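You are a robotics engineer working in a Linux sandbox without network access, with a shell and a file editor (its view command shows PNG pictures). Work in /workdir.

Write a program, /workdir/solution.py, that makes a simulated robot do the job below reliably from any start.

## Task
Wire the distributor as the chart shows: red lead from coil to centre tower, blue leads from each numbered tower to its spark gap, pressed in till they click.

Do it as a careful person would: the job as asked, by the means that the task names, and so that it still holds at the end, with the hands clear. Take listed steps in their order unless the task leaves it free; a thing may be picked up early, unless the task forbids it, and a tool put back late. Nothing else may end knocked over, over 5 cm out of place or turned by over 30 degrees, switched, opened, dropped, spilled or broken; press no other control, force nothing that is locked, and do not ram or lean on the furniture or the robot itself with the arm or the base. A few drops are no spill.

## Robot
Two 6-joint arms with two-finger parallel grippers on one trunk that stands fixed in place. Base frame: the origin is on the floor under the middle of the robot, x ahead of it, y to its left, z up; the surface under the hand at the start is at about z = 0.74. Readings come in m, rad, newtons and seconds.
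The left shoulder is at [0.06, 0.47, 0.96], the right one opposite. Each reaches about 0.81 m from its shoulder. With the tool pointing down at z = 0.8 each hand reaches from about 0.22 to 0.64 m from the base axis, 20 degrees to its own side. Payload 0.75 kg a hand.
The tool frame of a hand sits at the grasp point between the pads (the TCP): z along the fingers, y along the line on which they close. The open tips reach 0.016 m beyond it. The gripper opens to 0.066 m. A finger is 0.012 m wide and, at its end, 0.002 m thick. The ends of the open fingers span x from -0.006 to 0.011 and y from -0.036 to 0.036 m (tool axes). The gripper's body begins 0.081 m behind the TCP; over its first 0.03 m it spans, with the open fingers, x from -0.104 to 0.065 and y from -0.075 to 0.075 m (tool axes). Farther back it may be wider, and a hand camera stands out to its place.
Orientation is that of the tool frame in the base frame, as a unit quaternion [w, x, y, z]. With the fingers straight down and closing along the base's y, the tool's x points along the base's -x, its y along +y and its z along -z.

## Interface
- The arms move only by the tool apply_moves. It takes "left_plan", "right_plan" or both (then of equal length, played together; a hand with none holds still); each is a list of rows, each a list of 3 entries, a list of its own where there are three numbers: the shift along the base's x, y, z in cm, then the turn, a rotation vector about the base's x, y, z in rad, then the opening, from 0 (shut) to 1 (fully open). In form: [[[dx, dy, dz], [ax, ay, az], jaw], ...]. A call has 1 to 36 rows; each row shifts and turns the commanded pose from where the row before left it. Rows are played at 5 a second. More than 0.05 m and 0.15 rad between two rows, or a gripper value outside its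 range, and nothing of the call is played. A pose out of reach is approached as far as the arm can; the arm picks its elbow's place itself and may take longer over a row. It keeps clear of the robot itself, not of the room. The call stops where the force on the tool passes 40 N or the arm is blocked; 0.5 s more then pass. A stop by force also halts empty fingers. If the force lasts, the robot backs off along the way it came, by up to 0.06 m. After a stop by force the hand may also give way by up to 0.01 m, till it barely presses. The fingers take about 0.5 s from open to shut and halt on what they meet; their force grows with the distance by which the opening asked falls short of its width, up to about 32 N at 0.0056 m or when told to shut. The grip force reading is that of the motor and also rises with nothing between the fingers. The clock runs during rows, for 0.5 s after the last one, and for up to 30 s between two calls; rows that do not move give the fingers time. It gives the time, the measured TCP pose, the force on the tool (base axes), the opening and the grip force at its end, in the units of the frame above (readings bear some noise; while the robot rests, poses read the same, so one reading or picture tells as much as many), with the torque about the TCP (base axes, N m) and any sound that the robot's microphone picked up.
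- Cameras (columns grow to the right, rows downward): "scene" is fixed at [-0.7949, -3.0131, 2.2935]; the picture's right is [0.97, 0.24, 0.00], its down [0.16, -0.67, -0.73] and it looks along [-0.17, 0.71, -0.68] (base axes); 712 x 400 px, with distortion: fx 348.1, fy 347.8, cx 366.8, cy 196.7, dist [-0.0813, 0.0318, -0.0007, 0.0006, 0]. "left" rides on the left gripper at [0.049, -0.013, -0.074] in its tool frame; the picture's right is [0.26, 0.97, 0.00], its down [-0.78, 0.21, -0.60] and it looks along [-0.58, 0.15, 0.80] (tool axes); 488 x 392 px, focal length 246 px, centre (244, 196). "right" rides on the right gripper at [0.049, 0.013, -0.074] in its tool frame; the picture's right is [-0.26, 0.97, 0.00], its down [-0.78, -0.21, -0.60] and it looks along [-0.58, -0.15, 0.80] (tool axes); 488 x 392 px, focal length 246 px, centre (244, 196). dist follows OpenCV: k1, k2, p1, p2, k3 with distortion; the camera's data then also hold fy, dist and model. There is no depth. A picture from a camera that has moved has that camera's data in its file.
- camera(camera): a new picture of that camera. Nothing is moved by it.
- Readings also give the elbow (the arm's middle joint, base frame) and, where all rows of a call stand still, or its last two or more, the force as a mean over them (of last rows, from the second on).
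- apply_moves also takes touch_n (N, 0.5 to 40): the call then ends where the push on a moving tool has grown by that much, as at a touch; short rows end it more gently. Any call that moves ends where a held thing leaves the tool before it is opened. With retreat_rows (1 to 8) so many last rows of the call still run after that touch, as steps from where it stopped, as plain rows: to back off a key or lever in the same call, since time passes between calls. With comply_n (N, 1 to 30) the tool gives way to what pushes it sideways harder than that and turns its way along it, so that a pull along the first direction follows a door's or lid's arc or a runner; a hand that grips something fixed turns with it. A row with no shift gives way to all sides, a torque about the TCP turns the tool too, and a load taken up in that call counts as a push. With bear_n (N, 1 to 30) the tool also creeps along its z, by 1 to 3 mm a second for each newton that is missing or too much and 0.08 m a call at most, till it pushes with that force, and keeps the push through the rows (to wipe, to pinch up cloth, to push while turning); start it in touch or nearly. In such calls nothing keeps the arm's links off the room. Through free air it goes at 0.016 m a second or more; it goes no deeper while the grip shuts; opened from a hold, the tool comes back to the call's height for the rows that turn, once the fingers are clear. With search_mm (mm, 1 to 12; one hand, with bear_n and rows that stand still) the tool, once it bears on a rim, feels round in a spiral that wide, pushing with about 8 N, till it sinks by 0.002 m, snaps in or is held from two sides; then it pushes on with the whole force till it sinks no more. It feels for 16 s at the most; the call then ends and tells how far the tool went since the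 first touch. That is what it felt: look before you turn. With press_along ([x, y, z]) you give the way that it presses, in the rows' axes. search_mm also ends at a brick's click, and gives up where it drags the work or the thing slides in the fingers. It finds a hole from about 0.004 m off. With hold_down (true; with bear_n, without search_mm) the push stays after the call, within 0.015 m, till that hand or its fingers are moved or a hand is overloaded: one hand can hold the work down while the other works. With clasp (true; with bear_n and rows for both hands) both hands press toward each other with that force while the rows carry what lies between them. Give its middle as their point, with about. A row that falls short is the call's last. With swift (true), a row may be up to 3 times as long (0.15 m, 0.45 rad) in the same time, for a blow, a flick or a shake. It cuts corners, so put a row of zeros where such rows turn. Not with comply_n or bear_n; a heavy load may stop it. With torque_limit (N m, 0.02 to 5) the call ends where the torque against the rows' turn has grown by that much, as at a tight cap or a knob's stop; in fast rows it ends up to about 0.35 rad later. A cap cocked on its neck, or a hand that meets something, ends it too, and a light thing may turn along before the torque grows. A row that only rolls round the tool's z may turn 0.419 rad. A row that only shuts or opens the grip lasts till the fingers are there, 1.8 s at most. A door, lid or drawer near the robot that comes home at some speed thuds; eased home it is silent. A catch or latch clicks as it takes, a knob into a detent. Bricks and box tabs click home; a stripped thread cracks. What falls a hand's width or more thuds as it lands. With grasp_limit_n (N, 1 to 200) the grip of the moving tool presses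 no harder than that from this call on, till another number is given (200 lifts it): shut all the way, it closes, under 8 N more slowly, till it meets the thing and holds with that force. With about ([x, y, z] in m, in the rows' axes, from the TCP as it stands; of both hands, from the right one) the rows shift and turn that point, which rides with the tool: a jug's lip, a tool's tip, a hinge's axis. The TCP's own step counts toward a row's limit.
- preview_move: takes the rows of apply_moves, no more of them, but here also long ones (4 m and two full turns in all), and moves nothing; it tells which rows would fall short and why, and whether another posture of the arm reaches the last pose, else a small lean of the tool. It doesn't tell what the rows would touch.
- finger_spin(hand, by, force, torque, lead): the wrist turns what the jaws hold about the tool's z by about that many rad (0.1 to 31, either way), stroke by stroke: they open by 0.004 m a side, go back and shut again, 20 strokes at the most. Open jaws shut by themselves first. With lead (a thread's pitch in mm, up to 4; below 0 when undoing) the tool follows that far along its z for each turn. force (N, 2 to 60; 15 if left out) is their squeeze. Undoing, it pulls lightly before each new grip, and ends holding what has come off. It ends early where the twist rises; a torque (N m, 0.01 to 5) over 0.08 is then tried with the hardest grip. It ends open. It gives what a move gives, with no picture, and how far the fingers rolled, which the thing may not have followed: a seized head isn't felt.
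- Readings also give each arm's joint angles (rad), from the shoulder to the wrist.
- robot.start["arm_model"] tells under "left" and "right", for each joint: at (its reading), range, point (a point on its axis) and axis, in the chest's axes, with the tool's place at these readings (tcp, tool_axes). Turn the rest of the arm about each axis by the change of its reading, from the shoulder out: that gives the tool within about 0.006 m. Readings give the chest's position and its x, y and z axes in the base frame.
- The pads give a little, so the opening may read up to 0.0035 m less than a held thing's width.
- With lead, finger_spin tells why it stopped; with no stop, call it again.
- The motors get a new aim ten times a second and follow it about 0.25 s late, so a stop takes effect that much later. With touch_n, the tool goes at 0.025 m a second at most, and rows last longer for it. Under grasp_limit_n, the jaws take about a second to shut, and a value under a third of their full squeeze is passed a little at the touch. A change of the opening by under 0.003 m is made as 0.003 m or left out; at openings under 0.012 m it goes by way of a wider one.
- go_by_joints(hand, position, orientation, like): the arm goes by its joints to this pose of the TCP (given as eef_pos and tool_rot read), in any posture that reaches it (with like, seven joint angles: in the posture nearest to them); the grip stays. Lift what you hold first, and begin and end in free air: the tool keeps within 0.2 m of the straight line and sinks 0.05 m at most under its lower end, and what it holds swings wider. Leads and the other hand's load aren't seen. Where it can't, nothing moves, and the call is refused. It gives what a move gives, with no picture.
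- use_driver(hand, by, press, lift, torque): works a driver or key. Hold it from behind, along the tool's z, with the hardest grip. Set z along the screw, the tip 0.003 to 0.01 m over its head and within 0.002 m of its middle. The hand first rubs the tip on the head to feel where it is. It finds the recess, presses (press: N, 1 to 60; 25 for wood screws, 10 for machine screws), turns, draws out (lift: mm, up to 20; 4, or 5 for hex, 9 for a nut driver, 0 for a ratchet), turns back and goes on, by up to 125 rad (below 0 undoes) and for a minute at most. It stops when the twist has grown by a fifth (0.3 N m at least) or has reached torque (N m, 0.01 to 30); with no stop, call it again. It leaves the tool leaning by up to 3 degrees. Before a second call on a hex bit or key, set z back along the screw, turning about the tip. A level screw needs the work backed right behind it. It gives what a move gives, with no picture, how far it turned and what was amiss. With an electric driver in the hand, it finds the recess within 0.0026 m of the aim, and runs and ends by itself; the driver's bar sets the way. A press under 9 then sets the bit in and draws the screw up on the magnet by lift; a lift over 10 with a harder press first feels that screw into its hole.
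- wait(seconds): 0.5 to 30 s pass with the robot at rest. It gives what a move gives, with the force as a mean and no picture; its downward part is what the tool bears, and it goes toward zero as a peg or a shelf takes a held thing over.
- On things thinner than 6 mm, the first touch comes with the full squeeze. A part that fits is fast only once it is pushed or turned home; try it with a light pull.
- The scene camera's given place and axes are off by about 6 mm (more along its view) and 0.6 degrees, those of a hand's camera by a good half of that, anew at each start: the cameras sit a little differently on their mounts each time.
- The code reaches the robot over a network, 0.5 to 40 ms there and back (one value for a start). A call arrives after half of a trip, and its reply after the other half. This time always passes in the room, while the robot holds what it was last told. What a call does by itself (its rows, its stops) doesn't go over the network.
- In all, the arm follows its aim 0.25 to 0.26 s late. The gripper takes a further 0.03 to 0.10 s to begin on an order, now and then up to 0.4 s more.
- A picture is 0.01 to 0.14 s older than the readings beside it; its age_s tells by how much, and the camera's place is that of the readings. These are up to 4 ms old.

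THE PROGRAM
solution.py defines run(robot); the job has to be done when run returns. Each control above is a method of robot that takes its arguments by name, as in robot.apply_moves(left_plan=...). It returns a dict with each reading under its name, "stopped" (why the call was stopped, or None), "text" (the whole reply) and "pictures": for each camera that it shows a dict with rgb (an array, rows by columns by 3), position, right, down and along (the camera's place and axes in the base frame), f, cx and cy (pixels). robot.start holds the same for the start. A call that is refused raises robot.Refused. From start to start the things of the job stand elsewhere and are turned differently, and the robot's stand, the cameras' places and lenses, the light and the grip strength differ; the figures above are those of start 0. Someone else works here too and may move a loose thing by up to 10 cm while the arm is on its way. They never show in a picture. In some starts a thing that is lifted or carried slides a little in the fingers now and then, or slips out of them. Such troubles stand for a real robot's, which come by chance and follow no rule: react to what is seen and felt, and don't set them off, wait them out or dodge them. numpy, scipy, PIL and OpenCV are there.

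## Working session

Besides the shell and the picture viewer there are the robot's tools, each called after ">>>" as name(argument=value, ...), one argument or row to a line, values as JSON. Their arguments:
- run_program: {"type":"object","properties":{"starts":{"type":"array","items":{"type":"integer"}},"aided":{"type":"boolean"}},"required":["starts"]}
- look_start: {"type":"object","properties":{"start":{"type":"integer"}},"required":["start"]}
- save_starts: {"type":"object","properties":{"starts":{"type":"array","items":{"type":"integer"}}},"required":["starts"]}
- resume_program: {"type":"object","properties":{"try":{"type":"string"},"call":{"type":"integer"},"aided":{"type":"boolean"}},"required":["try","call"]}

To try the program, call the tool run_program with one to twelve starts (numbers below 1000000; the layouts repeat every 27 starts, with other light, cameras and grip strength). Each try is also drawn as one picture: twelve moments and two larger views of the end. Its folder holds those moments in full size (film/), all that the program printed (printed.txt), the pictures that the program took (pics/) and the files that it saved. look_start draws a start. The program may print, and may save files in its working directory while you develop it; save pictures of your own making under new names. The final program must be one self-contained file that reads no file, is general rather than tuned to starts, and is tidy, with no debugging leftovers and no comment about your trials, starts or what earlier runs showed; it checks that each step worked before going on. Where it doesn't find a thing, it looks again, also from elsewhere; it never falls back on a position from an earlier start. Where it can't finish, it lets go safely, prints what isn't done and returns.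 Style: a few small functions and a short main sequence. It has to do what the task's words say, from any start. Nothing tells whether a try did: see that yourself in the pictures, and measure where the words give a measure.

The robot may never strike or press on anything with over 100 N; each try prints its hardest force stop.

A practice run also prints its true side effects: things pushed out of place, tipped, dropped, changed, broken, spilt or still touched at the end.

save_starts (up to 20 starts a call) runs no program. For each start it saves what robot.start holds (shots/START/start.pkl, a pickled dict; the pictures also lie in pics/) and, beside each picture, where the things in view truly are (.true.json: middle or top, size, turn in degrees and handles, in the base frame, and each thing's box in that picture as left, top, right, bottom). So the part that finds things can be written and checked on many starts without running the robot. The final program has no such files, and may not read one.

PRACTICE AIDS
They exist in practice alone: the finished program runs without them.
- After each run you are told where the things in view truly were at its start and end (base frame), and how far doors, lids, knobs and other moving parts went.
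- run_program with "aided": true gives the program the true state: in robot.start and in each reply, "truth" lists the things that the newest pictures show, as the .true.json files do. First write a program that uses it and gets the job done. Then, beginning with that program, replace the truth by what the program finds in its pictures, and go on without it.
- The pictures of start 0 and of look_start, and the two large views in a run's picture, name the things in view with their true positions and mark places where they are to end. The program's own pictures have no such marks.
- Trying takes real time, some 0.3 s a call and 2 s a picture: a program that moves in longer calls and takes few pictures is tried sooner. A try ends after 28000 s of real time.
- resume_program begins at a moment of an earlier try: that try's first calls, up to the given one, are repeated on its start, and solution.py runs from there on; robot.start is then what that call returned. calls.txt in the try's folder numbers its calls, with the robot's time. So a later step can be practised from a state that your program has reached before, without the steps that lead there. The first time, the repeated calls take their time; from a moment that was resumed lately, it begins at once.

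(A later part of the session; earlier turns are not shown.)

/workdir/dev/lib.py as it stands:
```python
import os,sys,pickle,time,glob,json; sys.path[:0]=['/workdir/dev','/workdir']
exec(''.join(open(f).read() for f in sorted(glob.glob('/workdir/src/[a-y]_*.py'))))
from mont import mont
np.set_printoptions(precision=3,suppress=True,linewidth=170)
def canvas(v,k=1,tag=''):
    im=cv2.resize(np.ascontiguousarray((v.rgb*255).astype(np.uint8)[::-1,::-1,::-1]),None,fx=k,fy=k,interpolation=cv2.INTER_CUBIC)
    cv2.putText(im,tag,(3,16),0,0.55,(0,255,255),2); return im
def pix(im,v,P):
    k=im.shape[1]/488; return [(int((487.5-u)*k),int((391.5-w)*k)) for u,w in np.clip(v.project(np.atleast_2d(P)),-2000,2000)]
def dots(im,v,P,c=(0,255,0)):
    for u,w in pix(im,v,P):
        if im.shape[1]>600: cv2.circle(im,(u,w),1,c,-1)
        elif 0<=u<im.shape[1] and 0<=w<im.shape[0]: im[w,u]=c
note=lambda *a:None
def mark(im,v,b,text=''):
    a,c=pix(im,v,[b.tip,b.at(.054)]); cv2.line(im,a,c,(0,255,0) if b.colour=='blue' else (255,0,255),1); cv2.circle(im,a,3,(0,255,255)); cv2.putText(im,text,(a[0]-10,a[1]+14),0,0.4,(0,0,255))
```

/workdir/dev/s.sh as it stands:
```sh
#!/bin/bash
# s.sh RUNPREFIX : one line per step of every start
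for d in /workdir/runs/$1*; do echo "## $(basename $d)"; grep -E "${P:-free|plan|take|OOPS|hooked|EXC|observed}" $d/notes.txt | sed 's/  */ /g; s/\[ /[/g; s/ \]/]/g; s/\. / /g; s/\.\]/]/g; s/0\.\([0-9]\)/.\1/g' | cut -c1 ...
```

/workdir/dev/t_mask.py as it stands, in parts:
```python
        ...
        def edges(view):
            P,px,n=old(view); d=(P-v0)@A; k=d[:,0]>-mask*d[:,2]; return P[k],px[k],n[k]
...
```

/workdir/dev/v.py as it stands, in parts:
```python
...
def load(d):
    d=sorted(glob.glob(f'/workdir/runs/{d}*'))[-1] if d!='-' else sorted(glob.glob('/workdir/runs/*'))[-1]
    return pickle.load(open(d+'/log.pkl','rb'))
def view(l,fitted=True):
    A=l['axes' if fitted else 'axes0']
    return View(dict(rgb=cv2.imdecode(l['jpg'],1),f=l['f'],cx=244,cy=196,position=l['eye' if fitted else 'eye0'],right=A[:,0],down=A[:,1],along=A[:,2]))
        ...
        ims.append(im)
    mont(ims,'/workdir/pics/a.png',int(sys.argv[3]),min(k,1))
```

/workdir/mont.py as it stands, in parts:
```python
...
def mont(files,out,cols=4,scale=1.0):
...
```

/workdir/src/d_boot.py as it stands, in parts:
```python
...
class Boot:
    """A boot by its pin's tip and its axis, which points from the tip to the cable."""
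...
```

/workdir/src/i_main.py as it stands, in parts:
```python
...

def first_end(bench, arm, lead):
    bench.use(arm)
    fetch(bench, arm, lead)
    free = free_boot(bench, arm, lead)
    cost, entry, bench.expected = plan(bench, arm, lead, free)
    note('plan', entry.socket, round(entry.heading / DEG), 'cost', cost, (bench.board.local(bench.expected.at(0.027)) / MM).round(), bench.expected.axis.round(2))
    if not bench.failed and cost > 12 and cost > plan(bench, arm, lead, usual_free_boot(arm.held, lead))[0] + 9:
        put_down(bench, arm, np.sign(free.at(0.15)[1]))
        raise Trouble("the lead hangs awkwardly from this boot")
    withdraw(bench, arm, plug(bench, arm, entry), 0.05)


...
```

>>> run_program(
  starts=[0,1,2,3,6,7,8,9,13,14,17,19],
)

```text
start 0: the program ran to its end; ended at 997 s after 653 calls; force stops 0; side effects: none; picture: runs/026_start0/film.png
truly, at the start (base frame, m): red ignition lead middle [0.365, 0.243, 0.747]; lead boot middle [0.275, 0.212, 0.748], turned -73.0 degrees; lead boot middle [0.272, 0.19, 0.75], turned -67.0 degrees; blue ignition lead middle [0.452, 0.363, 0.744]; lead boot middle [0.333, 0.396, 0.748], turned -95.0 degrees; lead boot middle [0.329, 0.352, 0.748], turned -95.0 degrees; blue ignition lead middle [0.375, -0.177, 0.744]; blue ignition lead middle [0.429, -0.263, 0.746]; lead boot middle [0.316, -0.229, 0.75], turned 67.0 degrees; lead boot middle [0.308, -0.263, 0.748], turned 94.0 degrees; blue ignition lead middle [0.403, -0.387, 0.744]; lead boot middle [0.28, -0.39, 0.748], turned -79.0 degrees; lead boot middle [0.285, -0.433, 0.748], turned -78.0 degrees; wiring chart middle [0.699, 0.027, 0.873], turned -79.0 degrees
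truly, at the end (base frame, m): red ignition lead middle [0.484, 0.114, 1.0]; blue ignition lead middle [0.399, -0.051, 0.976]; lead boot middle [0.368, -0.094, 0.831], turned 25.0 degrees; lead boot middle [0.456, 0.026, 0.895], turned 26.0 degrees
All five leads are in.

start 1: the program ran to its end; ended at 587 s after 299 calls; force stops 0; side effects: wj lead b is still touched; wj lead is still touched; picture: runs/026_start1/film.png
truly, at the start (base frame, m): red ignition lead middle [0.476, 0.228, 0.744]; lead boot middle [0.377, 0.269, 0.748], turned -101.0 degrees; lead boot middle [0.369, 0.226, 0.748], turned -101.0 degrees; blue ignition lead middle [0.357, 0.259, 0.75]; lead boot middle [0.247, 0.222, 0.748], turned -76.0 degrees; lead boot middle [0.258, 0.179, 0.748], turned -75.0 degrees; blue ignition lead middle [0.356, -0.158, 0.778]; blue ignition lead middle [0.461, -0.28, 0.744]; lead boot middle [0.343, -0.319, 0.748], turned -61.0 degrees; lead boot middle [0.364, -0.358, 0.748], turned -61.0 degrees; blue ignition lead middle [0.506, -0.437, 0.744]; lead boot middle [0.382, -0.422, 0.748], turned -87.0 degrees; lead boot middle [0.385, -0.466, 0.748], turned -87.0 degrees; wiring chart middle [0.706, 0.064, 0.873], turned -90.0 degrees
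truly, at the end (base frame, m): red ignition lead middle [0.483, 0.05, 1.002]; lead boot middle [0.48, 0.104, 0.898], turned -147.0 degrees; lead boot middle [0.48, 0.0, 0.901], turned -150.0 degrees; blue ignition lead middle [-0.29, 0.473, 1.201]; lead boot middle [-0.265, 0.609, 1.203], turned 1.0 degrees; lead boot middle [-0.309, 0.517, 1.297], turned 29.0 degrees; blue ignition lead middle [0.356, -0.158, 0.778]; lead boot middle [0.263, -0.213, 0.749], turned -55.0 degrees; lead boot middle [0.285, -0.25, 0.75], turned -59.0 degrees; blue ignition lead middle [0.461, -0.28, 0.744]; lead boot middle [0.343, -0.319, 0.748], turned -61.0 degrees; lead boot middle [0.364, -0.358, 0.748], turned -61.0 degrees; blue ignition lead middle [0.506, -0.437, 0.744]; lead boot middle [0.382, -0.422, 0.748], turned -87.0 degrees; lead boot middle [0.385, -0.466, 0.748], turned -87.0 degrees
Refused('row 1 steps farther than a row can; nothing moved')

start 2: the program ran to its end; ended at 1194 s after 685 calls; force stops 1, the hardest at 43 N; side effects: none; picture: runs/026_start2/film.png
truly, at the start (base frame, m): red ignition lead middle [0.464, 0.357, 0.744]; lead boot middle [0.357, 0.362, 0.748], turned -80.0 degrees; lead boot middle [0.365, 0.318, 0.748], turned -80.0 degrees; blue ignition lead middle [0.341, 0.532, 0.744]; lead boot middle [0.225, 0.487, 0.748], turned -58.0 degrees; lead boot middle [0.248, 0.449, 0.748], turned -58.0 degrees; blue ignition lead middle [0.437, -0.144, 0.746]; lead boot middle [0.311, -0.147, 0.748], turned -77.0 degrees; lead boot middle [0.331, -0.213, 0.755], turned -67.0 degrees; blue ignition lead middle [0.319, -0.19, 0.744]; lead boot middle [0.199, -0.167, 0.748], turned -89.0 degrees; lead boot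 middle [0.196, -0.212, 0.748], turned -91.0 degrees; blue ignition lead middle [0.444, -0.36, 0.744]; lead boot middle [0.32, -0.372, 0.748], turned -74.0 degrees; lead boot middle [0.332, -0.414, 0.748], turned -74.0 degrees; wiring chart middle [0.629, -0.031, 0.873], turned -92.0 degrees
truly, at the end (base frame, m): red ignition lead middle [0.435, 0.151, 1.002]; blue ignition lead middle [0.365, 0.117, 0.975]; lead boot middle [0.318, 0.115, 0.831], turned -123.0 degrees; blue ignition lead middle [0.346, 0.004, 0.977]; lead boot middle [0.318, -0.044, 0.831], turned 25.0 degrees; lead boot middle [0.406, 0.075, 0.895], turned 25.0 degrees; blue ignition lead middle [0.368, 0.046, 0.974]; lead boot middle [0.318, 0.009, 0.831], turned -49.0 degrees; blue ignition lead middle [0.341, 0.079, 0.977]; lead boot middle [0.318, 0.062, 0.831], turned 51.0 degrees
All five leads are in.

start 3: the program ran to its end; ended at 1623 s after 907 calls; force stops 1, the hardest at 46 N; side effects: none; picture: runs/026_start3/film.png
truly, at the start (base frame, m): red ignition lead middle [0.473, 0.133, 0.745]; lead boot middle [0.393, 0.193, 0.748], turned -128.0 degrees; lead boot middle [0.366, 0.158, 0.748], turned -128.0 degrees; blue ignition lead middle [0.486, 0.291, 0.744]; lead boot middle [0.365, 0.316, 0.748], turned -92.0 degrees; lead boot middle [0.364, 0.272, 0.748], turned -92.0 degrees; blue ignition lead middle [0.319, -0.068, 0.763]; lead boot middle [0.279, -0.181, 0.749], turned -56.0 degrees; blue ignition lead middle [0.385, -0.336, 0.744]; lead boot middle [0.261, -0.329, 0.748], turned -83.0 degrees; lead boot middle [0.266, -0.372, 0.748], turned -83.0 degrees; blue ignition lead middle [0.428, -0.574, 0.744]; lead boot middle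 [0.319, -0.515, 0.748], turned -108.0 degrees; lead boot middle [0.305, -0.557, 0.748], turned -108.0 degrees; wiring chart middle [0.675, 0.045, 0.873], turned -86.0 degrees
truly, at the end (base frame, m): red ignition lead middle [0.507, -0.009, 0.987]; lead boot middle [0.48, -0.049, 0.901], turned -174.0 degrees; lead boot middle [0.48, 0.054, 0.898], turned 178.0 degrees; blue ignition lead middle [0.416, -0.04, 0.976]; lead boot middle [0.503, -0.026, 0.895], turned -132.0 degrees; lead boot middle [0.368, -0.035, 0.831], turned -130.0 degrees; blue ignition lead middle [0.337, -0.101, 0.867]; lead boot middle [0.287, -0.122, 0.759], turned -94.0 degrees; lead boot middle [0.368, -0.194, 0.831], turned -101.0 degrees; blue ignition lead middle [0.389, -0.065, 0.976]; lead boot middle [0.368, -0.088, 0.831], turned -25.0 degrees; lead boot middle [0.456, -0.026, 0.895], turned -22.0 degrees; blue ignition lead middle [0.416, -0.108, 0.976]; lead boot middle [0.368, -0.141, 0.831], turned -1.0 degrees
Not wired: tower 4

start 6: the program ran to its end; ended at 1729 s after 1001 calls; force stops 11, the hardest at 62 N; side effects: wj lead is still touched; wj lead is still touched; picture: runs/026_start6/film.png
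truly, at the start (base frame, m): red ignition lead middle [0.336, 0.341, 0.744]; lead boot middle [0.23, 0.328, 0.748], turned -71.0 degrees; lead boot middle [0.244, 0.286, 0.748], turned -71.0 degrees; blue ignition lead middle [0.465, 0.527, 0.744]; lead boot middle [0.348, 0.486, 0.748], turned -61.0 degrees; lead boot middle [0.369, 0.447, 0.748], turned -61.0 degrees; blue ignition lead middle [0.371, -0.19, 0.749]; lead boot middle [0.267, -0.124, 0.749], turned -112.0 degrees; lead boot middle [0.251, -0.157, 0.749], turned -113.0 degrees; blue ignition lead middle [0.377, -0.218, 0.748]; lead boot middle [0.251, -0.201, 0.75], turned -90.0 degrees; lead boot middle [0.26, -0.267, 0.749], turned -77.0 degrees; blue ignition lead middle [0.449, -0.415, 0.744]; lead boot middle [0.331, -0.376, 0.748], turned -98.0 degrees; lead boot middle [0.325, -0.42, 0.748], turned -98.0 degrees; wiring chart middle [0.675, -0.009, 0.873], turned -89.0 degrees
truly, at the end (base frame, m): red ignition lead middle [0.434, 0.15, 1.002]; lead boot middle [0.43, 0.205, 0.898], turned -145.0 degrees; lead boot middle [0.43, 0.1, 0.901], turned -142.0 degrees; blue ignition lead middle [0.35, 0.128, 0.968]; lead boot middle [0.453, 0.124, 0.895], turned -73.0 degrees; lead boot middle [0.318, 0.115, 0.832], turned -123.0 degrees; blue ignition lead middle [0.352, 0.117, 0.909]; lead boot middle [0.287, 0.069, 0.806], turned -59.0 degrees; lead boot middle [0.318, 0.062, 0.831], turned -44.0 degrees; blue ignition lead middle [0.335, -0.091, 0.89]; lead boot middle [0.288, -0.119, 0.78], turned 19.0 degrees; lead boot middle [0.377, -0.105, 0.765], turned 6.0 degrees; blue ignition lead middle [0.356, -0.02, 0.942]; lead boot middle [0.318, 0.008, 0.831], turned -8.0 degrees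; wiring chart middle [0.675, -0.009, 0.873], turned -89.0 degrees
Not wired: tower 2, tower 4, gap 4

start 7: the program ran to its end; ended at 1116 s after 639 calls; force stops 6, the hardest at 45 N; side effects: none; picture: runs/026_start7/film.png
truly, at the start (base frame, m): red ignition lead middle [0.325, 0.287, 0.747]; lead boot middle [0.26, 0.26, 0.748], turned -108.0 degrees; lead boot middle [0.285, 0.2, 0.748], turned -99.0 degrees; blue ignition lead middle [0.508, 0.418, 0.744]; lead boot middle [0.384, 0.431, 0.748], turned -86.0 degrees; lead boot middle [0.387, 0.388, 0.748], turned -86.0 degrees; blue ignition lead middle [0.409, -0.151, 0.744]; lead boot middle [0.29, -0.116, 0.748], turned -96.0 degrees; lead boot middle [0.285, -0.16, 0.748], turned -96.0 degrees; blue ignition lead middle [0.381, -0.254, 0.744]; lead boot middle [0.266, -0.207, 0.748], turned -102.0 degrees; lead boot middle [0.257, -0.25, 0.748], turned -102.0 degrees; blue ignition lead middle [0.401, -0.438, 0.744]; lead boot middle [0.305, -0.36, 0.748], turned -119.0 degrees; lead boot middle [0.284, -0.398, 0.748], turned -119.0 degrees
truly, at the end (base frame, m): red ignition lead middle [0.567, 0.201, 0.875]; blue ignition lead middle [0.406, 0.1, 0.969]; blue ignition lead middle [0.398, 0.083, 0.979]; blue ignition lead middle [0.416, 0.041, 0.972]; blue ignition lead middle [0.399, 0.001, 0.976]; lead boot middle [0.368, -0.044, 0.831], turned 25.0 degrees; lead boot middle [0.456, 0.075, 0.895], turned 21.0 degrees
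Not wired: centre tower

start 8: the program ran to its end; ended at 61 s after 25 calls; force stops 0; side effects: none; picture: runs/026_start8/film.png
truly, at the start (base frame, m): red ignition lead middle [0.447, 0.319, 0.745]; lead boot middle [0.356, 0.347, 0.748], turned -116.0 degrees; lead boot middle [0.336, 0.312, 0.748], turned -114.0 degrees; blue ignition lead middle [0.418, 0.454, 0.744]; lead boot middle [0.312, 0.519, 0.748], turned -111.0 degrees; lead boot middle [0.296, 0.478, 0.748], turned -111.0 degrees; blue ignition lead middle [0.456, -0.055, 0.746]; lead boot middle [0.346, -0.01, 0.75], turned 61.0 degrees; lead boot middle [0.336, -0.035, 0.748], turned 86.0 degrees; blue ignition lead middle [0.495, -0.153, 0.744]; lead boot middle [0.371, -0.159, 0.748], turned -77.0 degrees; lead boot middle [0.381, -0.202, 0.748], turned -77.0 degrees; blue ignition lead middle [0.532, -0.224, 0.744]; lead boot middle [0.418, -0.272, 0.748], turned -57.0 degrees; lead boot middle [0.441, -0.309, 0.748], turned -57.0 degrees; wiring chart middle [0.76, 0.007, 0.873], turned -96.0 degrees
truly, at the end (base frame, m): red ignition lead middle [0.447, 0.319, 0.745]; lead boot middle [0.356, 0.347, 0.748], turned -116.0 degrees; blue ignition lead middle [0.418, 0.454, 0.744]; lead boot middle [0.312, 0.519, 0.748], turned -111.0 degrees; lead boot middle [0.296, 0.478, 0.748], turned -111.0 degrees; blue ignition lead middle [0.456, -0.055, 0.746]; lead boot middle [0.346, -0.01, 0.75], turned 61.0 degrees; lead boot middle [0.336, -0.035, 0.748], turned 86.0 degrees; blue ignition lead middle [0.495, -0.153, 0.744]; lead boot middle [0.371, -0.159, 0.748], turned -77.0 degrees; lead boot middle [0.381, -0.202, 0.748], turned -77.0 degrees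; blue ignition lead middle [0.532, -0.224, 0.744]; lead boot middle [0.418, -0.272, 0.748], turned -57.0 degrees; lead boot middle [0.441, -0.309, 0.748], turned -57.0 degrees
Stopped: the right arm can't reach [0.26 0.05 1.06]
Not wired: coil, centre tower, tower 1, tower 2, tower 3, tower 4, gap 1, gap 2, gap 3, gap 4

start 9: the program ran to its end; ended at 60 s after 25 calls; force stops 0; side effects: none; picture: runs/026_start9/film.png
truly, at the start (base frame, m): red ignition lead middle [0.283, 0.31, 0.744]; lead boot middle [0.201, 0.277, 0.748], turned -82.0 degrees; blue ignition lead middle [0.457, 0.426, 0.744]; lead boot middle [0.373, 0.517, 0.748], turned -127.0 degrees; lead boot middle [0.346, 0.482, 0.748], turned -127.0 degrees; blue ignition lead middle [0.314, 0.007, 0.793]; lead boot middle [0.225, -0.037, 0.75], turned -77.0 degrees; blue ignition lead middle [0.363, -0.159, 0.744]; lead boot middle [0.24, -0.178, 0.748], turned -71.0 degrees; lead boot middle [0.254, -0.22, 0.748], turned -71.0 degrees; blue ignition lead middle [0.416, -0.377, 0.744]; lead boot middle [0.306, -0.319, 0.748], turned -108.0 degrees; lead boot middle [0.293, -0.361, 0.748], turned -108.0 degrees
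truly, at the end (base frame, m): red ignition lead middle [0.283, 0.31, 0.744]; blue ignition lead middle [0.457, 0.426, 0.744]; lead boot middle [0.373, 0.517, 0.748], turned -127.0 degrees; lead boot middle [0.346, 0.482, 0.748], turned -127.0 degrees; blue ignition lead middle [0.314, 0.007, 0.793]; lead boot middle [0.214, 0.003, 0.749], turned -68.0 degrees; lead boot middle [0.225, -0.037, 0.75], turned -77.0 degrees; blue ignition lead middle [0.363, -0.159, 0.744]; lead boot middle [0.24, -0.178, 0.748], turned -71.0 degrees; lead boot middle [0.254, -0.22, 0.748], turned -71.0 degrees; blue ignition lead middle [0.416, -0.377, 0.744]; lead boot middle [0.306, -0.319, 0.748], turned -108.0 degrees; lead boot middle [0.293, -0.361, 0.748], turned -108.0 degrees
Stopped: the right arm can't reach [0.26 0.05 1.06]
Not wired: coil, centre tower, tower 1, tower 2, tower 3, tower 4, gap 1, gap 2, gap 3, gap 4

start 13: the program ran to its end; ended at 877 s after 508 calls; force stops 3, the hardest at 56 N; side effects: none; picture: runs/026_start13/film.png
truly, at the start (base frame, m): red ignition lead middle [0.314, 0.239, 0.745]; blue ignition lead middle [0.412, 0.364, 0.744]; lead boot middle [0.29, 0.387, 0.748], turned -91.0 degrees; lead boot middle [0.289, 0.343, 0.748], turned -91.0 degrees; blue ignition lead middle [0.394, -0.138, 0.752]; lead boot middle [0.276, -0.174, 0.748], turned -62.0 degrees; lead boot middle [0.297, -0.213, 0.748], turned -62.0 degrees; blue ignition lead middle [0.399, -0.241, 0.744]; lead boot middle [0.278, -0.269, 0.748], turned -67.0 degrees; lead boot middle [0.295, -0.309, 0.748], turned -67.0 degrees; blue ignition lead middle [0.326, -0.284, 0.755]; lead boot middle [0.205, -0.272, 0.748], turned -82.0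 degrees; lead boot middle [0.211, -0.315, 0.748], turned -83.0 degrees; wiring chart middle [0.637, 0.113, 0.873], turned -73.0 degrees
truly, at the end (base frame, m): red ignition lead middle [0.435, 0.102, 1.002]; blue ignition lead middle [0.365, 0.06, 0.977]; blue ignition lead middle [0.335, 0.052, 0.957]; blue ignition lead middle [0.399, -0.242, 0.744]; lead boot middle [0.279, -0.272, 0.748], turned -65.0 degrees; lead boot middle [0.296, -0.311, 0.748], turned -66.0 degrees; blue ignition lead middle [0.264, -0.023, 0.91]; lead boot middle [0.268, -0.026, 0.767], turned -43.0 degrees; lead boot middle [0.317, -0.041, 0.831], turned -47.0 degrees
Refused('row 1 steps farther than a row can; nothing moved')

start 14: the program ran to its end; ended at 462 s after 260 calls; force stops 0; side effects: none; picture: runs/026_start14/film.png
truly, at the start (base frame, m): red ignition lead middle [0.32, 0.267, 0.744]; lead boot middle [0.22, 0.229, 0.748], turned -57.0 degrees; lead boot middle [0.244, 0.192, 0.748], turned -57.0 degrees; blue ignition lead middle [0.377, 0.475, 0.744]; lead boot middle [0.285, 0.391, 0.748], turned -58.0 degrees; blue ignition lead middle [0.451, -0.157, 0.745]; lead boot middle [0.325, -0.176, 0.748], turned -57.0 degrees; lead boot middle [0.349, -0.213, 0.748], turned -57.0 degrees; blue ignition lead middle [0.419, -0.265, 0.744]; lead boot middle [0.289, -0.273, 0.748], turned -73.0 degrees; lead boot middle [0.337, -0.37, 0.752], turned -50.0 degrees; blue ignition lead middle [0.342, -0.325, 0.746]; wiring chart middle [0.656, 0.142, 0.873], turned -79.0 degrees
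truly, at the end (base frame, m): red ignition lead middle [0.431, 0.1, 1.002]; lead boot middle [0.43, 0.155, 0.898], turned -150.0 degrees; blue ignition lead middle [0.288, -0.002, 0.91]; lead boot middle [0.273, 0.009, 0.767], turned -114.0 degrees; blue ignition lead middle [0.451, -0.157, 0.745]; lead boot middle [0.325, -0.176, 0.748], turned -57.0 degrees; lead boot middle [0.349, -0.213, 0.748], turned -57.0 degrees; blue ignition lead middle [0.419, -0.265, 0.744]; lead boot middle [0.289, -0.273, 0.748], turned -73.0 degrees; lead boot middle [0.337, -0.37, 0.752], turned -50.0 degrees; blue ignition lead middle [0.342, -0.325, 0.746]; lead boot middle [0.228, -0.373, 0.748], turned -79.0 degrees
Refused('row 1 steps farther than a row can; nothing moved')

start 17: the program ran to its end; ended at 1002 s after 601 calls; force stops 4, the hardest at 56 N; side effects: none; picture: runs/026_start17/film.png
truly, at the start (base frame, m): red ignition lead middle [0.35, 0.196, 0.744]; lead boot middle [0.245, 0.216, 0.748], turned -89.0 degrees; lead boot middle [0.244, 0.172, 0.748], turned -89.0 degrees; blue ignition lead middle [0.485, 0.312, 0.744]; lead boot middle [0.36, 0.314, 0.748], turned -81.0 degrees; lead boot middle [0.368, 0.27, 0.748], turned -81.0 degrees; blue ignition lead middle [0.409, -0.216, 0.744]; lead boot middle [0.282, -0.212, 0.748], turned -73.0 degrees; lead boot middle [0.296, -0.254, 0.748], turned -73.0 degrees; blue ignition lead middle [0.384, -0.336, 0.744]; lead boot middle [0.264, -0.306, 0.748], turned -94.0 degrees; lead boot middle [0.261, -0.35, 0.748], turned -94.0 degrees; blue ignition lead middle [0.386, -0.488, 0.744]; lead boot middle [0.28, -0.425, 0.748], turned -111.0 degrees; lead boot middle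 [0.264, -0.466, 0.748], turned -111.0 degrees; wiring chart middle [0.704, 0.07, 0.873], turned -87.0 degrees
truly, at the end (base frame, m): red ignition lead middle [0.486, 0.051, 1.002]; lead boot middle [0.48, 0.105, 0.898], turned -149.0 degrees; blue ignition lead middle [0.416, 0.013, 0.976]; lead boot middle [0.503, 0.024, 0.895], turned -134.0 degrees; lead boot middle [0.368, 0.015, 0.831], turned -116.0 degrees; blue ignition lead middle [0.405, -0.093, 0.978]; lead boot middle [0.368, -0.144, 0.831], turned 25.0 degrees; lead boot middle [0.456, -0.025, 0.895], turned 39.0 degrees; blue ignition lead middle [0.386, 0.002, 0.963]; lead boot middle [0.456, 0.024, 0.895], turned -22.0 degrees; blue ignition lead middle [0.415, -0.058, 0.976]; lead boot middle [0.368, -0.091, 0.831], turned -5.0 degrees; lead boot middle [0.504, -0.024, 0.895], turned 9.0 degrees
Not wired: gap 2

start 19: the program ran to its end; ended at 1184 s after 638 calls; force stops 3, the hardest at 49 N; side effects: none; picture: runs/026_start19/film.png
truly, at the start (base frame, m): red ignition lead middle [0.381, 0.114, 0.745]; lead boot middle [0.292, 0.13, 0.748], turned -109.0 degrees; lead boot middle [0.277, 0.088, 0.748], turned -107.0 degrees; blue ignition lead middle [0.489, 0.247, 0.747]; lead boot middle [0.404, 0.336, 0.749], turned -126.0 degrees; lead boot middle [0.376, 0.301, 0.749], turned -125.0 degrees; blue ignition lead middle [0.536, -0.348, 0.747]; lead boot middle [0.43, -0.289, 0.748], turned -111.0 degrees; lead boot middle [0.431, -0.291, 0.765], turned -128.0 degrees; blue ignition lead middle [0.486, -0.389, 0.746]; lead boot middle [0.362, -0.376, 0.748], turned -85.0 degrees; lead boot middle [0.367, -0.431, 0.748], turned -81.0 degrees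; blue ignition lead middle [0.498, -0.467, 0.744]; lead boot middle [0.378, -0.499, 0.748], turned -65.0 degrees; lead boot middle [0.396, -0.539, 0.748], turned -65.0 degrees; wiring chart middle [0.664, 0.006, 0.874], turned -86.0 degrees
truly, at the end (base frame, m): red ignition lead middle [0.517, -0.003, 0.983]; lead boot middle [0.48, -0.05, 0.901], turned -138.0 degrees; lead boot middle [0.48, 0.055, 0.898], turned 161.0 degrees; blue ignition lead middle [0.436, 0.331, 0.859]; blue ignition lead middle [0.314, -0.146, 0.91]; lead boot middle [0.321, -0.149, 0.767], turned -34.0 degrees; lead boot middle [0.368, -0.194, 0.831], turned -33.0 degrees; blue ignition lead middle [0.391, -0.049, 0.977]; lead boot middle [0.368, -0.087, 0.831], turned -43.0 degrees; lead boot middle [0.456, -0.027, 0.895], turned -26.0 degrees; blue ignition lead middle [0.417, -0.109, 0.976]; lead boot middle [0.368, -0.141, 0.831], turned -10.0 degrees; lead boot middle [0.504, -0.074, 0.895], turned -10.0 degrees
Not wired: tower 1, tower 4, gap 1
```

```bash
cd /workdir && for s in 1 14 13 17 3; do P="free|plan|take|OOPS|hooked|EXC" W=135 dev/s.sh 026_start$s/ | sed 's/second_end/2nd/; s/first_end/1st/; s/did not get through its move (stopped in/stop/'; done
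```

```text
## calls.txt
## film
## film.png
## log.pkl
## notes.txt
## pics
## printed.txt
## solution.py
## states.pkl
## calls.txt
## film
## film.png
## log.pkl
## notes.txt
## pics
## printed.txt
## solution.py
## states.pkl
## calls.txt
## film
## film.png
## log.pkl
## notes.txt
## pics
## printed.txt
## solution.py
## states.pkl
## calls.txt
## film
## film.png
## log.pkl
## notes.txt
## pics
## printed.txt
## solution.py
## states.pkl
## calls.txt
## film
## film.png
## log.pkl
## notes.txt
## pics
## printed.txt
## solution.py
## states.pklgrep: /workdir/runs/026_start1/calls.txt/notes.txt: Not a directory
grep: /workdir/runs/026_start1/film/notes.txt: No such file or directory
grep: /workdir/runs/026_start1/film.png/notes.txt: Not a directory
grep: /workdir/runs/026_start1/log.pkl/notes.txt: Not a directory
grep: /workdir/runs/026_start1/notes.txt/notes.txt: Not a directory
grep: /workdir/runs/026_start1/pics/notes.txt: No such file or directory
grep: /workdir/runs/026_start1/printed.txt/notes.txt: Not a directory
grep: /workdir/runs/026_start1/solution.py/notes.txt: Not a directory
grep: /workdir/runs/026_start1/states.pkl/notes.txt: Not a directory
grep: /workdir/runs/026_start14/calls.txt/notes.txt: Not a directory
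grep: /workdir/runs/026_start14/film/notes.txt: No such file or directory
grep: /workdir/runs/026_start14/film.png/notes.txt: Not a directory
grep: /workdir/runs/026_start14/log.pkl/notes.txt: Not a directory
grep: /workdir/runs/026_start14/notes.txt/notes.txt: Not a directory
grep: /workdir/runs/026_start14/pics/notes.txt: No such file or directory
grep: /workdir/runs/026_start14/printed.txt/notes.txt: Not a directory
grep: /workdir/runs/026_start14/solution.py/notes.txt: Not a directory
grep: /workdir/runs/026_start14/states.pkl/notes.txt: Not a directory
grep: /workdir/runs/026_start13/calls.txt/notes.txt: Not a directory
grep: /workdir/runs/026_start13/film/notes.txt: No such file or directory
grep: /workdir/runs/026_start13/film.png/notes.txt: Not a directory
grep: /workdir/runs/026_start13/log.pkl/notes.txt: Not a directory
grep: /workdir/runs/026_start13/notes.txt/notes.txt: Not a directory
grep: /workdir/runs/026_start13/pics/notes.txt: No such file or directory
grep: /workdir/runs/026_start13/printed.txt/notes.txt: Not a directory
grep: /workdir/runs/026_start13/solution.py/notes.txt: Not a directory
grep: /workdir/runs/026_start13/states.pkl/notes.txt: Not a directory
grep: /workdir/runs/026_start17/calls.txt/notes.txt: Not a directory
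grep: /workdir/runs/026_start17/film/notes.txt: No such file or directory
grep: /workdir/runs/026_start17/film.png/notes.txt: Not a directory
grep: /workdir/runs/026_start17/log.pkl/notes.txt: Not a directory
grep: /workdir/runs/026_start17/notes.txt/notes.txt: Not a directory
grep: /workdir/runs/026_start17/pics/notes.txt: No such file or directory
grep: /workdir/runs/026_start17/printed.txt/notes.txt: Not a directory
grep: /workdir/runs/026_start17/solution.py/notes.txt: Not a directory
grep: /workdir/runs/026_start17/states.pkl/notes.txt: Not a directory
grep: /workdir/runs/026_start3/calls.txt/notes.txt: Not a directory
grep: /workdir/runs/026_start3/film/notes.txt: No such file or directory
grep: /workdir/runs/026_start3/film.png/notes.txt: Not a directory
grep: /workdir/runs/026_start3/log.pkl/notes.txt: Not a directory
grep: /workdir/runs/026_start3/notes.txt/notes.txt: Not a directory
grep: /workdir/runs/026_start3/pics/notes.txt: No such file or directory
grep: /workdir/runs/026_start3/printed.txt/notes.txt: Not a directory
grep: /workdir/runs/026_start3/solution.py/notes.txt: Not a directory
grep: /workdir/runs/026_start3/states.pkl/notes.txt: Not a directory
```

```bash
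cd /workdir && cat > dev/s.sh <<'EOF'
#!/bin/bash
# s.sh RUN start... : one line per step
r=$1; shift; L=${@:-$(ls /workdir/runs | grep ^$r | sed 's/.*start//' | sort -n)}
for s in $L; do echo "## $s"; grep -E "${P:-free|plan|take|OOPS|hooked|EXC}" /workdir/runs/${r}_start$s/notes.txt | sed 's/  */ /g; s/\[ /[/g; s/ \]/]/g; s/\. / /g; s/\.\]/]/g; s/\b0\.\([0-9]\)/.\1/g; s/second_end/2nd/; s/first_end/1st/; s/did not get through its move (stopped in/stop/; s/ True//; s/ cost / $/; s/^c[0-9]* //' | cut -c1-${W:-130} | head -${N:-60}; done
EOF
dev/s.sh 026 1 14 13 17 3
```

```text
## 1
p17 free [5 -44 -31] [-.03 -.2 .98]
p17 plan coil -60 $1.37 [13 92 127] [-.19 -.07 .98]
p31 take l [11 96 121] [-.07 -.06 1] $.13 h 11 .08 38 28
p44 OOPS the boot is not where it was expected 1st/fetch/pick_up/refind
p58 !! (left hand out of reach, approached as far as the arm can: row 10 (row 10: the arm can't take that pose from this posture; 
p62 free [0 63 -81] [0 .2 .98] False
p62 plan gap 1 -30 $6.37 [-32 83 43] [.1 .17 .98]
p62 EXC Refused('row 1 steps farther than a row can; nothing moved') (wire 1st plug feel_slack command f call _answer) 54
## 14
p18 free [9 -45 -34] [-.04 -.19 .98]
p18 plan coil -60 $1.20 [14 88 124] [-.18 -.06 .98]
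p26 take l [10 97 125] [-.12 -.03 .99] $.17 h 11 .12 38 28
p42 OOPS the left arm stop row 8 1st/fetch/pick_up/go/move/follow/command
p50 free [1 -69 -81] [-.08 -.22 .97]
p50 plan gap 1 -25 $14.49 [-92 -35 79] [-.16 -.17 .97]
p62 take l [-107 -31 27] [.01 -.24 .97] $14.32 h -2 -.02 30 28
p66 OOPS there is no boot between the fingers 2nd/take_loose/shut_on/measure_held
p66 EXC Refused('row 1 steps farther than a row can; nothing moved') (wire back_out relax command f call _answer) 54
## 13
p18 free [6 -42 -28] [-.02 -.21 .98]
p18 plan coil -60 $1.31 [15 92 130] [-.19 -.09 .98]
p26 take l [12 93 128] [-.14 -.03 .99] $.19 h 11 .14 38 28
p49 free [-3 68 -79] [-.05 .23 .97]
p49 plan gap 1 -40 $5.98 [-22 82 41] [.11 .21 .97]
p56 take l [-34 83 39] [.15 .11 .98] $3.97 h -13 -.12 30 28
p77 free [-22 56 -84] [-.05 .2 .98]
p77 plan tower 2 85 $11.26 [-33 20 71] [-.2 -.04 .98]
p87 take r [-35 22 67] [-.21 -.01 .98] $4.64 h 107 -.06 38 28
p90 OOPS the right arm stop row 4 2nd/take_loose/go/move/follow/command
p93 take r [-35 22 67] [-.21 -0 .98] $7.66 h 107 -.06 38 28
p96 OOPS the right arm stop row 5 2nd/take_loose/go/move/follow/command
p99 take r [-35 23 67] [-.21 -.02 .98] $10.68 h 107 -.05 38 28
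p102 OOPS the right arm stop row 6 2nd/take_loose/go/move/follow/command
p105 take l [-36 26 65] [-.14 -.15 .98] $15.00 h -90 -.15 30 22
p108 OOPS something is in the left hand's way 2nd/take_loose/go
p117 free [-33 44 -92] [-.05 .21 .98]
p117 plan gap 3 40 $10.42 [-117 -65 28] [-.17 .13 .98]
p126 take r [-115 -64 28] [-.12 .19 .97] $2.57 h -1 .12 38 28
p130 OOPS there is no boot between the fingers 2nd/take_loose/shut_on/measure_held
p130 EXC Refused('row 1 steps farther than a row can; nothing moved') (wire back_out relax command f call _answer) 54
## 17
p17 free [-1 -44 -31] [-.03 -.2 .98]
p17 plan coil -58 $1.72 [10 97 127] [-.19 -.08 .98]
p24 take l [13 96 124] [-.21 -.09 .97] $.27 h 11 .22 38 28
p46 free [1 59 -73] [-.52 .59 .61]
p46 plan gap 1 -23 $12.41 [-38 81 31] [-.24 .75 .61]
p53 take l [-47 87 38] [.13 .2 .97] $3.78 h -8 -.10 30 28
p70 free [-13 63 -83] [-.07 .21 .97]
p70 plan tower 2 67 $11.07 [-38 52 72] [-.22 .02 .97]
p83 take r [-45 14 82] [-.12 .03 .99] $3.12 h 119 -.08 38 28
p85 OOPS the right arm stop row 3 2nd/take_loose/travel/go/move/follow/command
p88 take r [-37 19 77] [-.21 -.1 .97] $5.92 h 114 .01 38 28
p91 OOPS the right arm stop row 5 2nd/take_loose/go/move/follow/command
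p94 take r [-37 19 77] [-.21 -.11 .97] $8.95 h 114 .01 38 28
p97 OOPS the right arm stop row 4 2nd/take_loose/go/move/follow/command
p100 take r [-37 18 77] [-.22 -.1 .97] $11.68 h 114 .00 38 28
p103 OOPS the right arm stop row 4 2nd/take_loose/go/move/follow/command
p112 free [-11 -73 -97] [-.06 -.27 .96]
p112 plan gap 3 87 $4.19 [8 -96 43] [.27 -.07 .96]
p119 take r [-2 -86 40] [.19 -.02 .98] $.74 h 89 .02 38 28
p136 free [-2 -81 -117] [-.05 -.11 .99]
p136 plan gap 4 117 $7.86 [10 -99 43] [.12 .01 .99]
p144 take r [11 -162 29] [.05 .4 .92] $2.04 h 94 -.40 38 28
## 3
p18 free [20 -7 -14] [-.08 -.3 .95]
p18 plan coil -89 $15.61 [41 98 144] [-.3 .07 .95]
p18 OOPS the lead hangs awkwardly from this boot 1st
p26 free [4 63 -60] [-.04 .07 1]
p26 plan coil -94 $4.11 [111 108 98] [.07 .03 1]
p33 take l [112 112 93] [.09 .01 1] $1.50 h -79 -.01 38 28
p37 OOPS the boot sits badly in the fingers 2nd/take_loose/shut_on
p40 take l [112 111 93] [.1 .01 1] $4.56 h -79 -.01 38 28
p50 OOPS there is no boot between the fingers 2nd/plug/push_home/pin_offset/measure_held
p53 take l [123 171 81] [.05 .22 .97] $.80 h -43 .11 38 28
p76 free [-3 66 -83] [-.06 .26 .96]
p76 plan gap 1 -39 $5.99 [-24 80 41] [.11 .24 .96]
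p83 take l [-33 80 39] [.14 .11 .98] $3.96 h -25 -.08 30 28
p101 free [-2 70 -90] [-.09 .24 .97]
p101 plan tower 2 66 $10.52 [-40 65 65] [-.26 .01 .97]
p116 take r [-52 13 83] [-.16 -.01 .99] $2.49 h 119 -.08 38 28
p119 OOPS the right arm stop row 7 2nd/take_loose/go/move/follow/command
p122 take r [-41 19 70] [-.22 -.06 .97] $9.22 h 114 -.03 38 22
p125 OOPS something is in the right hand's way 2nd/take_loose/go
p128 take r [-41 19 70] [-.23 -.08 .97] $11.90 h 114 -.02 38 22
p145 free [-14 -68 -90] [-.14 -.29 .95]
p145 plan gap 3 91 $3.39 [4 -92 42] [.29 -.14 .95]
p153 take r [-2 -83 40] [.2 -.01 .98] $.92 h 84 -.02 38 28
p175 OOPS the right arm can't reach [.24 -.31 .97] 1st/free_boot/travel
p185 free [27 46 48] [.41 .64 .65]
p185 plan gap 4 -9 $5.41 [-29 -90 140] [.51 .57 .65]
p200 take r [-97 -81 174] [-.24 .93 -.27] $3.54 h 13 -.09 38 28
p204 OOPS there is no boot between the fingers 2nd/take_loose/shut_on/measure_held
p212 OOPS no loose boot can be made out 2nd/find_loose/locate
p218 take r [-82 -190 189] [-.03 .81 -.58] $3.87 h -9 -.25 30 28
p222 OOPS there is no boot between the fingers 2nd/take_loose/shut_on/measure_held
```

```bash
cd /workdir && dev/s.sh 026 6 7 19; P="OOPS|hooked|tower 2|higher" dev/s.sh 026 0 2; for s in 0 2; do grep -A12 "plan tower 2" runs/026_start$s/notes.txt | head -0; grep take runs/026_start$s/notes.txt | sed -n 3p; done
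```

```text
## 6
p18 free [6 -44 -29] [-.01 -.21 .98]
p18 plan coil -55 $1.12 [16 88 129] [-.18 -.11 .98]
p25 take l [14 92 128] [-.08 -.04 1] $.14 h 11 .08 38 28
p42 free [-4 66 -82] [-.04 .21 .98]
p42 plan gap 1 -35 $6.68 [-29 84 42] [.09 .19 .98]
p50 take l [-35 83 39] [.12 .11 .99] $4.12 h -66 .06 30 28
p93 OOPS the boot did not snap into the tower 1 2nd/plug/push_home
p94 !! (left hand out of reach, approached as far as the arm can: row 1 (row 1: the arm can't take that pose from this posture; sh
p94 !! (left hand out of reach, approached as far as the arm can: row 1 (row 1: the arm can't take that pose from this posture; sh
p97 OOPS the left arm stop row 19 2nd/find_loose/locate/views/aim_at/travel/go/move/follow/command
p99 take l [-26 76 38] [.05 .22 .97] $7.12 h -67 .18 38 28
p109 hooked .11 [18.3 -15.1 -18.1] (1.23 -.47 1.64)
p109 OOPS the left arm stop row 4 2nd/withdraw/go/move/follow/command
p120 free [19 -15 92] [.36 -.92 -.16]
p120 plan gap 2 45 $9.06 [-40 -22 184] [.91 -.39 -.16]
p133 OOPS no loose boot can be made out 2nd/find_loose/locate
p139 take l [-36 56 249] [.02 .98 .18] $5.58 h 0 -.13 30 28
p143 OOPS there is no boot between the fingers 2nd/take_loose/shut_on/measure_held
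p149 OOPS the left arm can't reach [.32 .09 1.15] 2nd/find_loose/locate/views/aim_at/travel
p154 OOPS the left arm can't reach [.31 .08 1.17] 2nd/find_loose/locate/views/aim_at/travel
p162 free [-3 -69 -87] [-.02 -.24 .97]
p162 plan gap 3 80 $2.92 [4 -93 41] [.23 -.06 .97]
p174 take r [-5 -96 41] [.19 -.06 .98] $.68 h 95 .07 38 28
p193 free [-27 -77 41] [.63 -.77 .01]
p193 plan gap 4 35 $7.09 [-42 -209 133] [.96 -.26 .01]
p235 OOPS the pin did not find the gap 4 1st/plug/push_home/enter
p241 take r [-93 -13 66] [.46 .43 .77] $4.30 h 7 -.55 22 28
p245 OOPS the boot is not where it was expected 1st/fetch/clear_board/take_loose/shut_on/measure_held/refind
p256 OOPS the boot is not where it was expected 1st/fetch/pick_up/refind
p257 hooked .03 [7.1 11.5 .1] (-.60 .16 -.26)
p257 hooked .03 [6.3 17.1 .8] (-1.00 .03 -.35)
p257 hooked .03 [6.1 11.6 1.3] (-.53 .19 -.21)
p257 hooked .03 [5.4 17.9 1.8] (-.96 .12 -.32)
p257 hooked .03 [5.4 11.3 .3] (-.48 .12 -.20)
p257 hooked .03 [6.4 17.2 .2] (-.97 .01 -.35)
p257 hooked .03 [6.3 10.7 .5] (-.45 .17 -.18)
p257 hooked .03 [5.8 16.7 .9] (-.91 .11 -.30)
p257 OOPS the right arm stop row 4 1st/fetch/boots_on_table/travel/follow/command
## 7
p18 free [29 43 127] [.31 .34 .89]
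p18 plan coil -90 $3.41 [91 89 285] [.34 -.3 .89]
p35 OOPS no loose boot can be made out 2nd/find_loose/locate
p41 OOPS the left arm can't reach [.57 .19 1.17] 2nd/find_loose/locate/views/aim_at/travel
p47 OOPS the left arm can't reach [.58 .19 1.19] 2nd/find_loose/locate/views/aim_at/travel
p53 OOPS the left arm can't reach [.59 .2 1.21] 2nd/find_loose/locate/views/aim_at/travel
p61 free [-7 64 -81] [-.09 .25 .96]
p61 plan gap 1 -65 $6.75 [-8 61 43] [.19 .19 .96]
p68 take l [-10 61 39] [.2 .08 .98] $5.03 h -55 -.05 38 28
p77 hooked .08 [8 -6.8 -6.6] (.30 -.18 .55)
p77 OOPS the left arm stop row 4 2nd/withdraw/go/move/follow/command
p78 OOPS the left arm stop row 6 park/travel/follow/command
p87 free [-5 63 -85] [-.1 .23 .97]
p87 plan tower 2 60 $10.10 [-32 64 70] [-.25 .03 .97]
p95 take l [-35 46 96] [-.24 .01 .97] $4.37 h -90 .01 38 28
p113 free [27 -67 -91] [.07 -.24 .97]
p113 plan gap 3 35 $4.15 [-3 -117 41] [.2 -.15 .97]
p123 take r [-20 -123 40] [.1 -.15 .98] $2.73 h 131 .17 38 28
p141 free [-0 -71 -87] [-.03 -.23 .97]
p141 plan gap 4 115 $3.98 [1 -101 41] [.22 .07 .97]
p148 take r [-6 -111 41] [.2 .08 .98] $1.95 h 102 -.04 30 28
## 19
p17 free [0 75 -56] [-.05 .03 1]
p17 plan coil -110 $3.93 [119 92 102] [.04 .04 1]
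p25 take l [125 93 98] [.03 .03 1] $1.98 h -73 .02 38 28
p48 free [17 -19 62] [-.39 .27 -.88]
p48 plan gap 1 10 $18.98 [-44 13 154] [-.43 .19 -.88]
p48 OOPS the left arm stop row 10 1st/put_down/go/move/follow/command
p51 OOPS the left arm stop row 6 1st/fetch/pick_up/go/move/follow/command
p54 OOPS the left arm stop row 7 1st/fetch/pick_up/go/move/follow/command
p59 OOPS the boot is not where it was expected 1st/fetch/pick_up/refind
p68 free [30 56 -97] [.11 .14 .98]
p68 plan tower 2 65 $7.65 [-13 87 58] [-.09 .16 .98]
p77 take r [-19 91 78] [-.17 .19 .97] $.20 h -6 .19 38 28
p94 free [1 -62 -84] [-.02 -.23 .97]
p94 plan gap 3 80 $2.83 [-3 -88 44] [.23 -.06 .97]
p101 take r [-3 -93 41] [.18 -.03 .98] $.65 h 95 .05 38 28
p118 free [20 60 -95] [-.07 .21 .98]
p118 plan gap 4 80 $8.27 [-120 -101 29] [-.22 -.04 .98]
p130 take r [-116 -96 29] [-.01 .18 .98] $3.31 h -1 .01 38 28
p134 OOPS there is no boot between the fingers 2nd/take_loose/shut_on/measure_held
p138 take r [-75 -110 124] [.47 .88 .01] $5.90 h -28 -.25 30 28
p142 OOPS there is no boot between the fingers 2nd/take_loose/shut_on/measure_held
p148 take r [-101 -110 224] [.35 -.11 -.93] $9.50 h 124 -.29 22 28
p152 OOPS there is no boot between the fingers 2nd/take_loose/shut_on/measure_held
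p158 OOPS the right arm can't reach [.39 -.17 1.15] 2nd/find_loose/locate/views/aim_at/travel
## 0
p94 hooked .11 [17.5 -14.1 -14.4] (1.05 -.33 1.54)
p94 hooked .11 [22.2 -21.8 -20.5] (1.60 -.58 2.22)
p94 hooked .08 [4.8 -2 -11.7] (.76 -1.12 .85)
p102 plan tower 2 70 $11.60 [-33 54 85] [-.29 .01 .96]
p103 entry tower 2 $1.17 h 70 w 70
p137 OOPS the right arm can't reach [.46 -.05 .95] 2nd/find_loose/locate/views/aim_at/travel
## 2
p78 OOPS the boot is not where it was expected 1st/plug/measure_held/refind
p89 plan tower 2 70 $9.76 [-21 101 78] [-.52 -.86 .03]
p90 entry tower 2 $1.58 h 70 w 99
p109 OOPS the right arm stop row 2 2nd/take_loose/go/move/follow/command
c381 p111 take r [-25.  33. 111.] [-0.21 -0.15  0.97] cost 2.53 h 85 0.17 38 28
c402 p106 take r [-30.  23.  91.] [-0.1   0.16  0.98] cost 2.87 h 88 -0.16 30 28
```

```bash
cd /workdir && cat > dev/w.py <<'EOF'
# usage: w.py cols scale RUN:idx,idx RUN:idx ...
from v import *
ims=[]; k=float(sys.argv[2])
for a in sys.argv[3:]:
    run,ids=a.split(':'); log=pickle.load(open(f"/workdir/runs/{run.split('_')[0]}_start{run.split('_')[1]}/log.pkl",'rb'))
    for i in map(int,ids.split(',')):
        l=log[i]; v=view(l); im=canvas(v,max(k,1),f"{run.split('_')[1]}:{i}{l['arm'][0]} {l['tag'][:22]}")
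        for tip,axis,ag in l['fits']:
            if ag>.4 or len(l['fits'])<3: dots(im,v,Boot(tip,axis).edges(v.eye)[0],(255,255,0))
        ims.append(im)
mont(ims,'/workdir/pics/a.png',int(sys.argv[1]),min(k,1))
EOF
python dev/w.py 4 0.9 026_6:118,120,193 026_7:16,18 026_19:46,48 026_3:175,185 026_1:43,59 026_17:46
```

```text
(no output)
```

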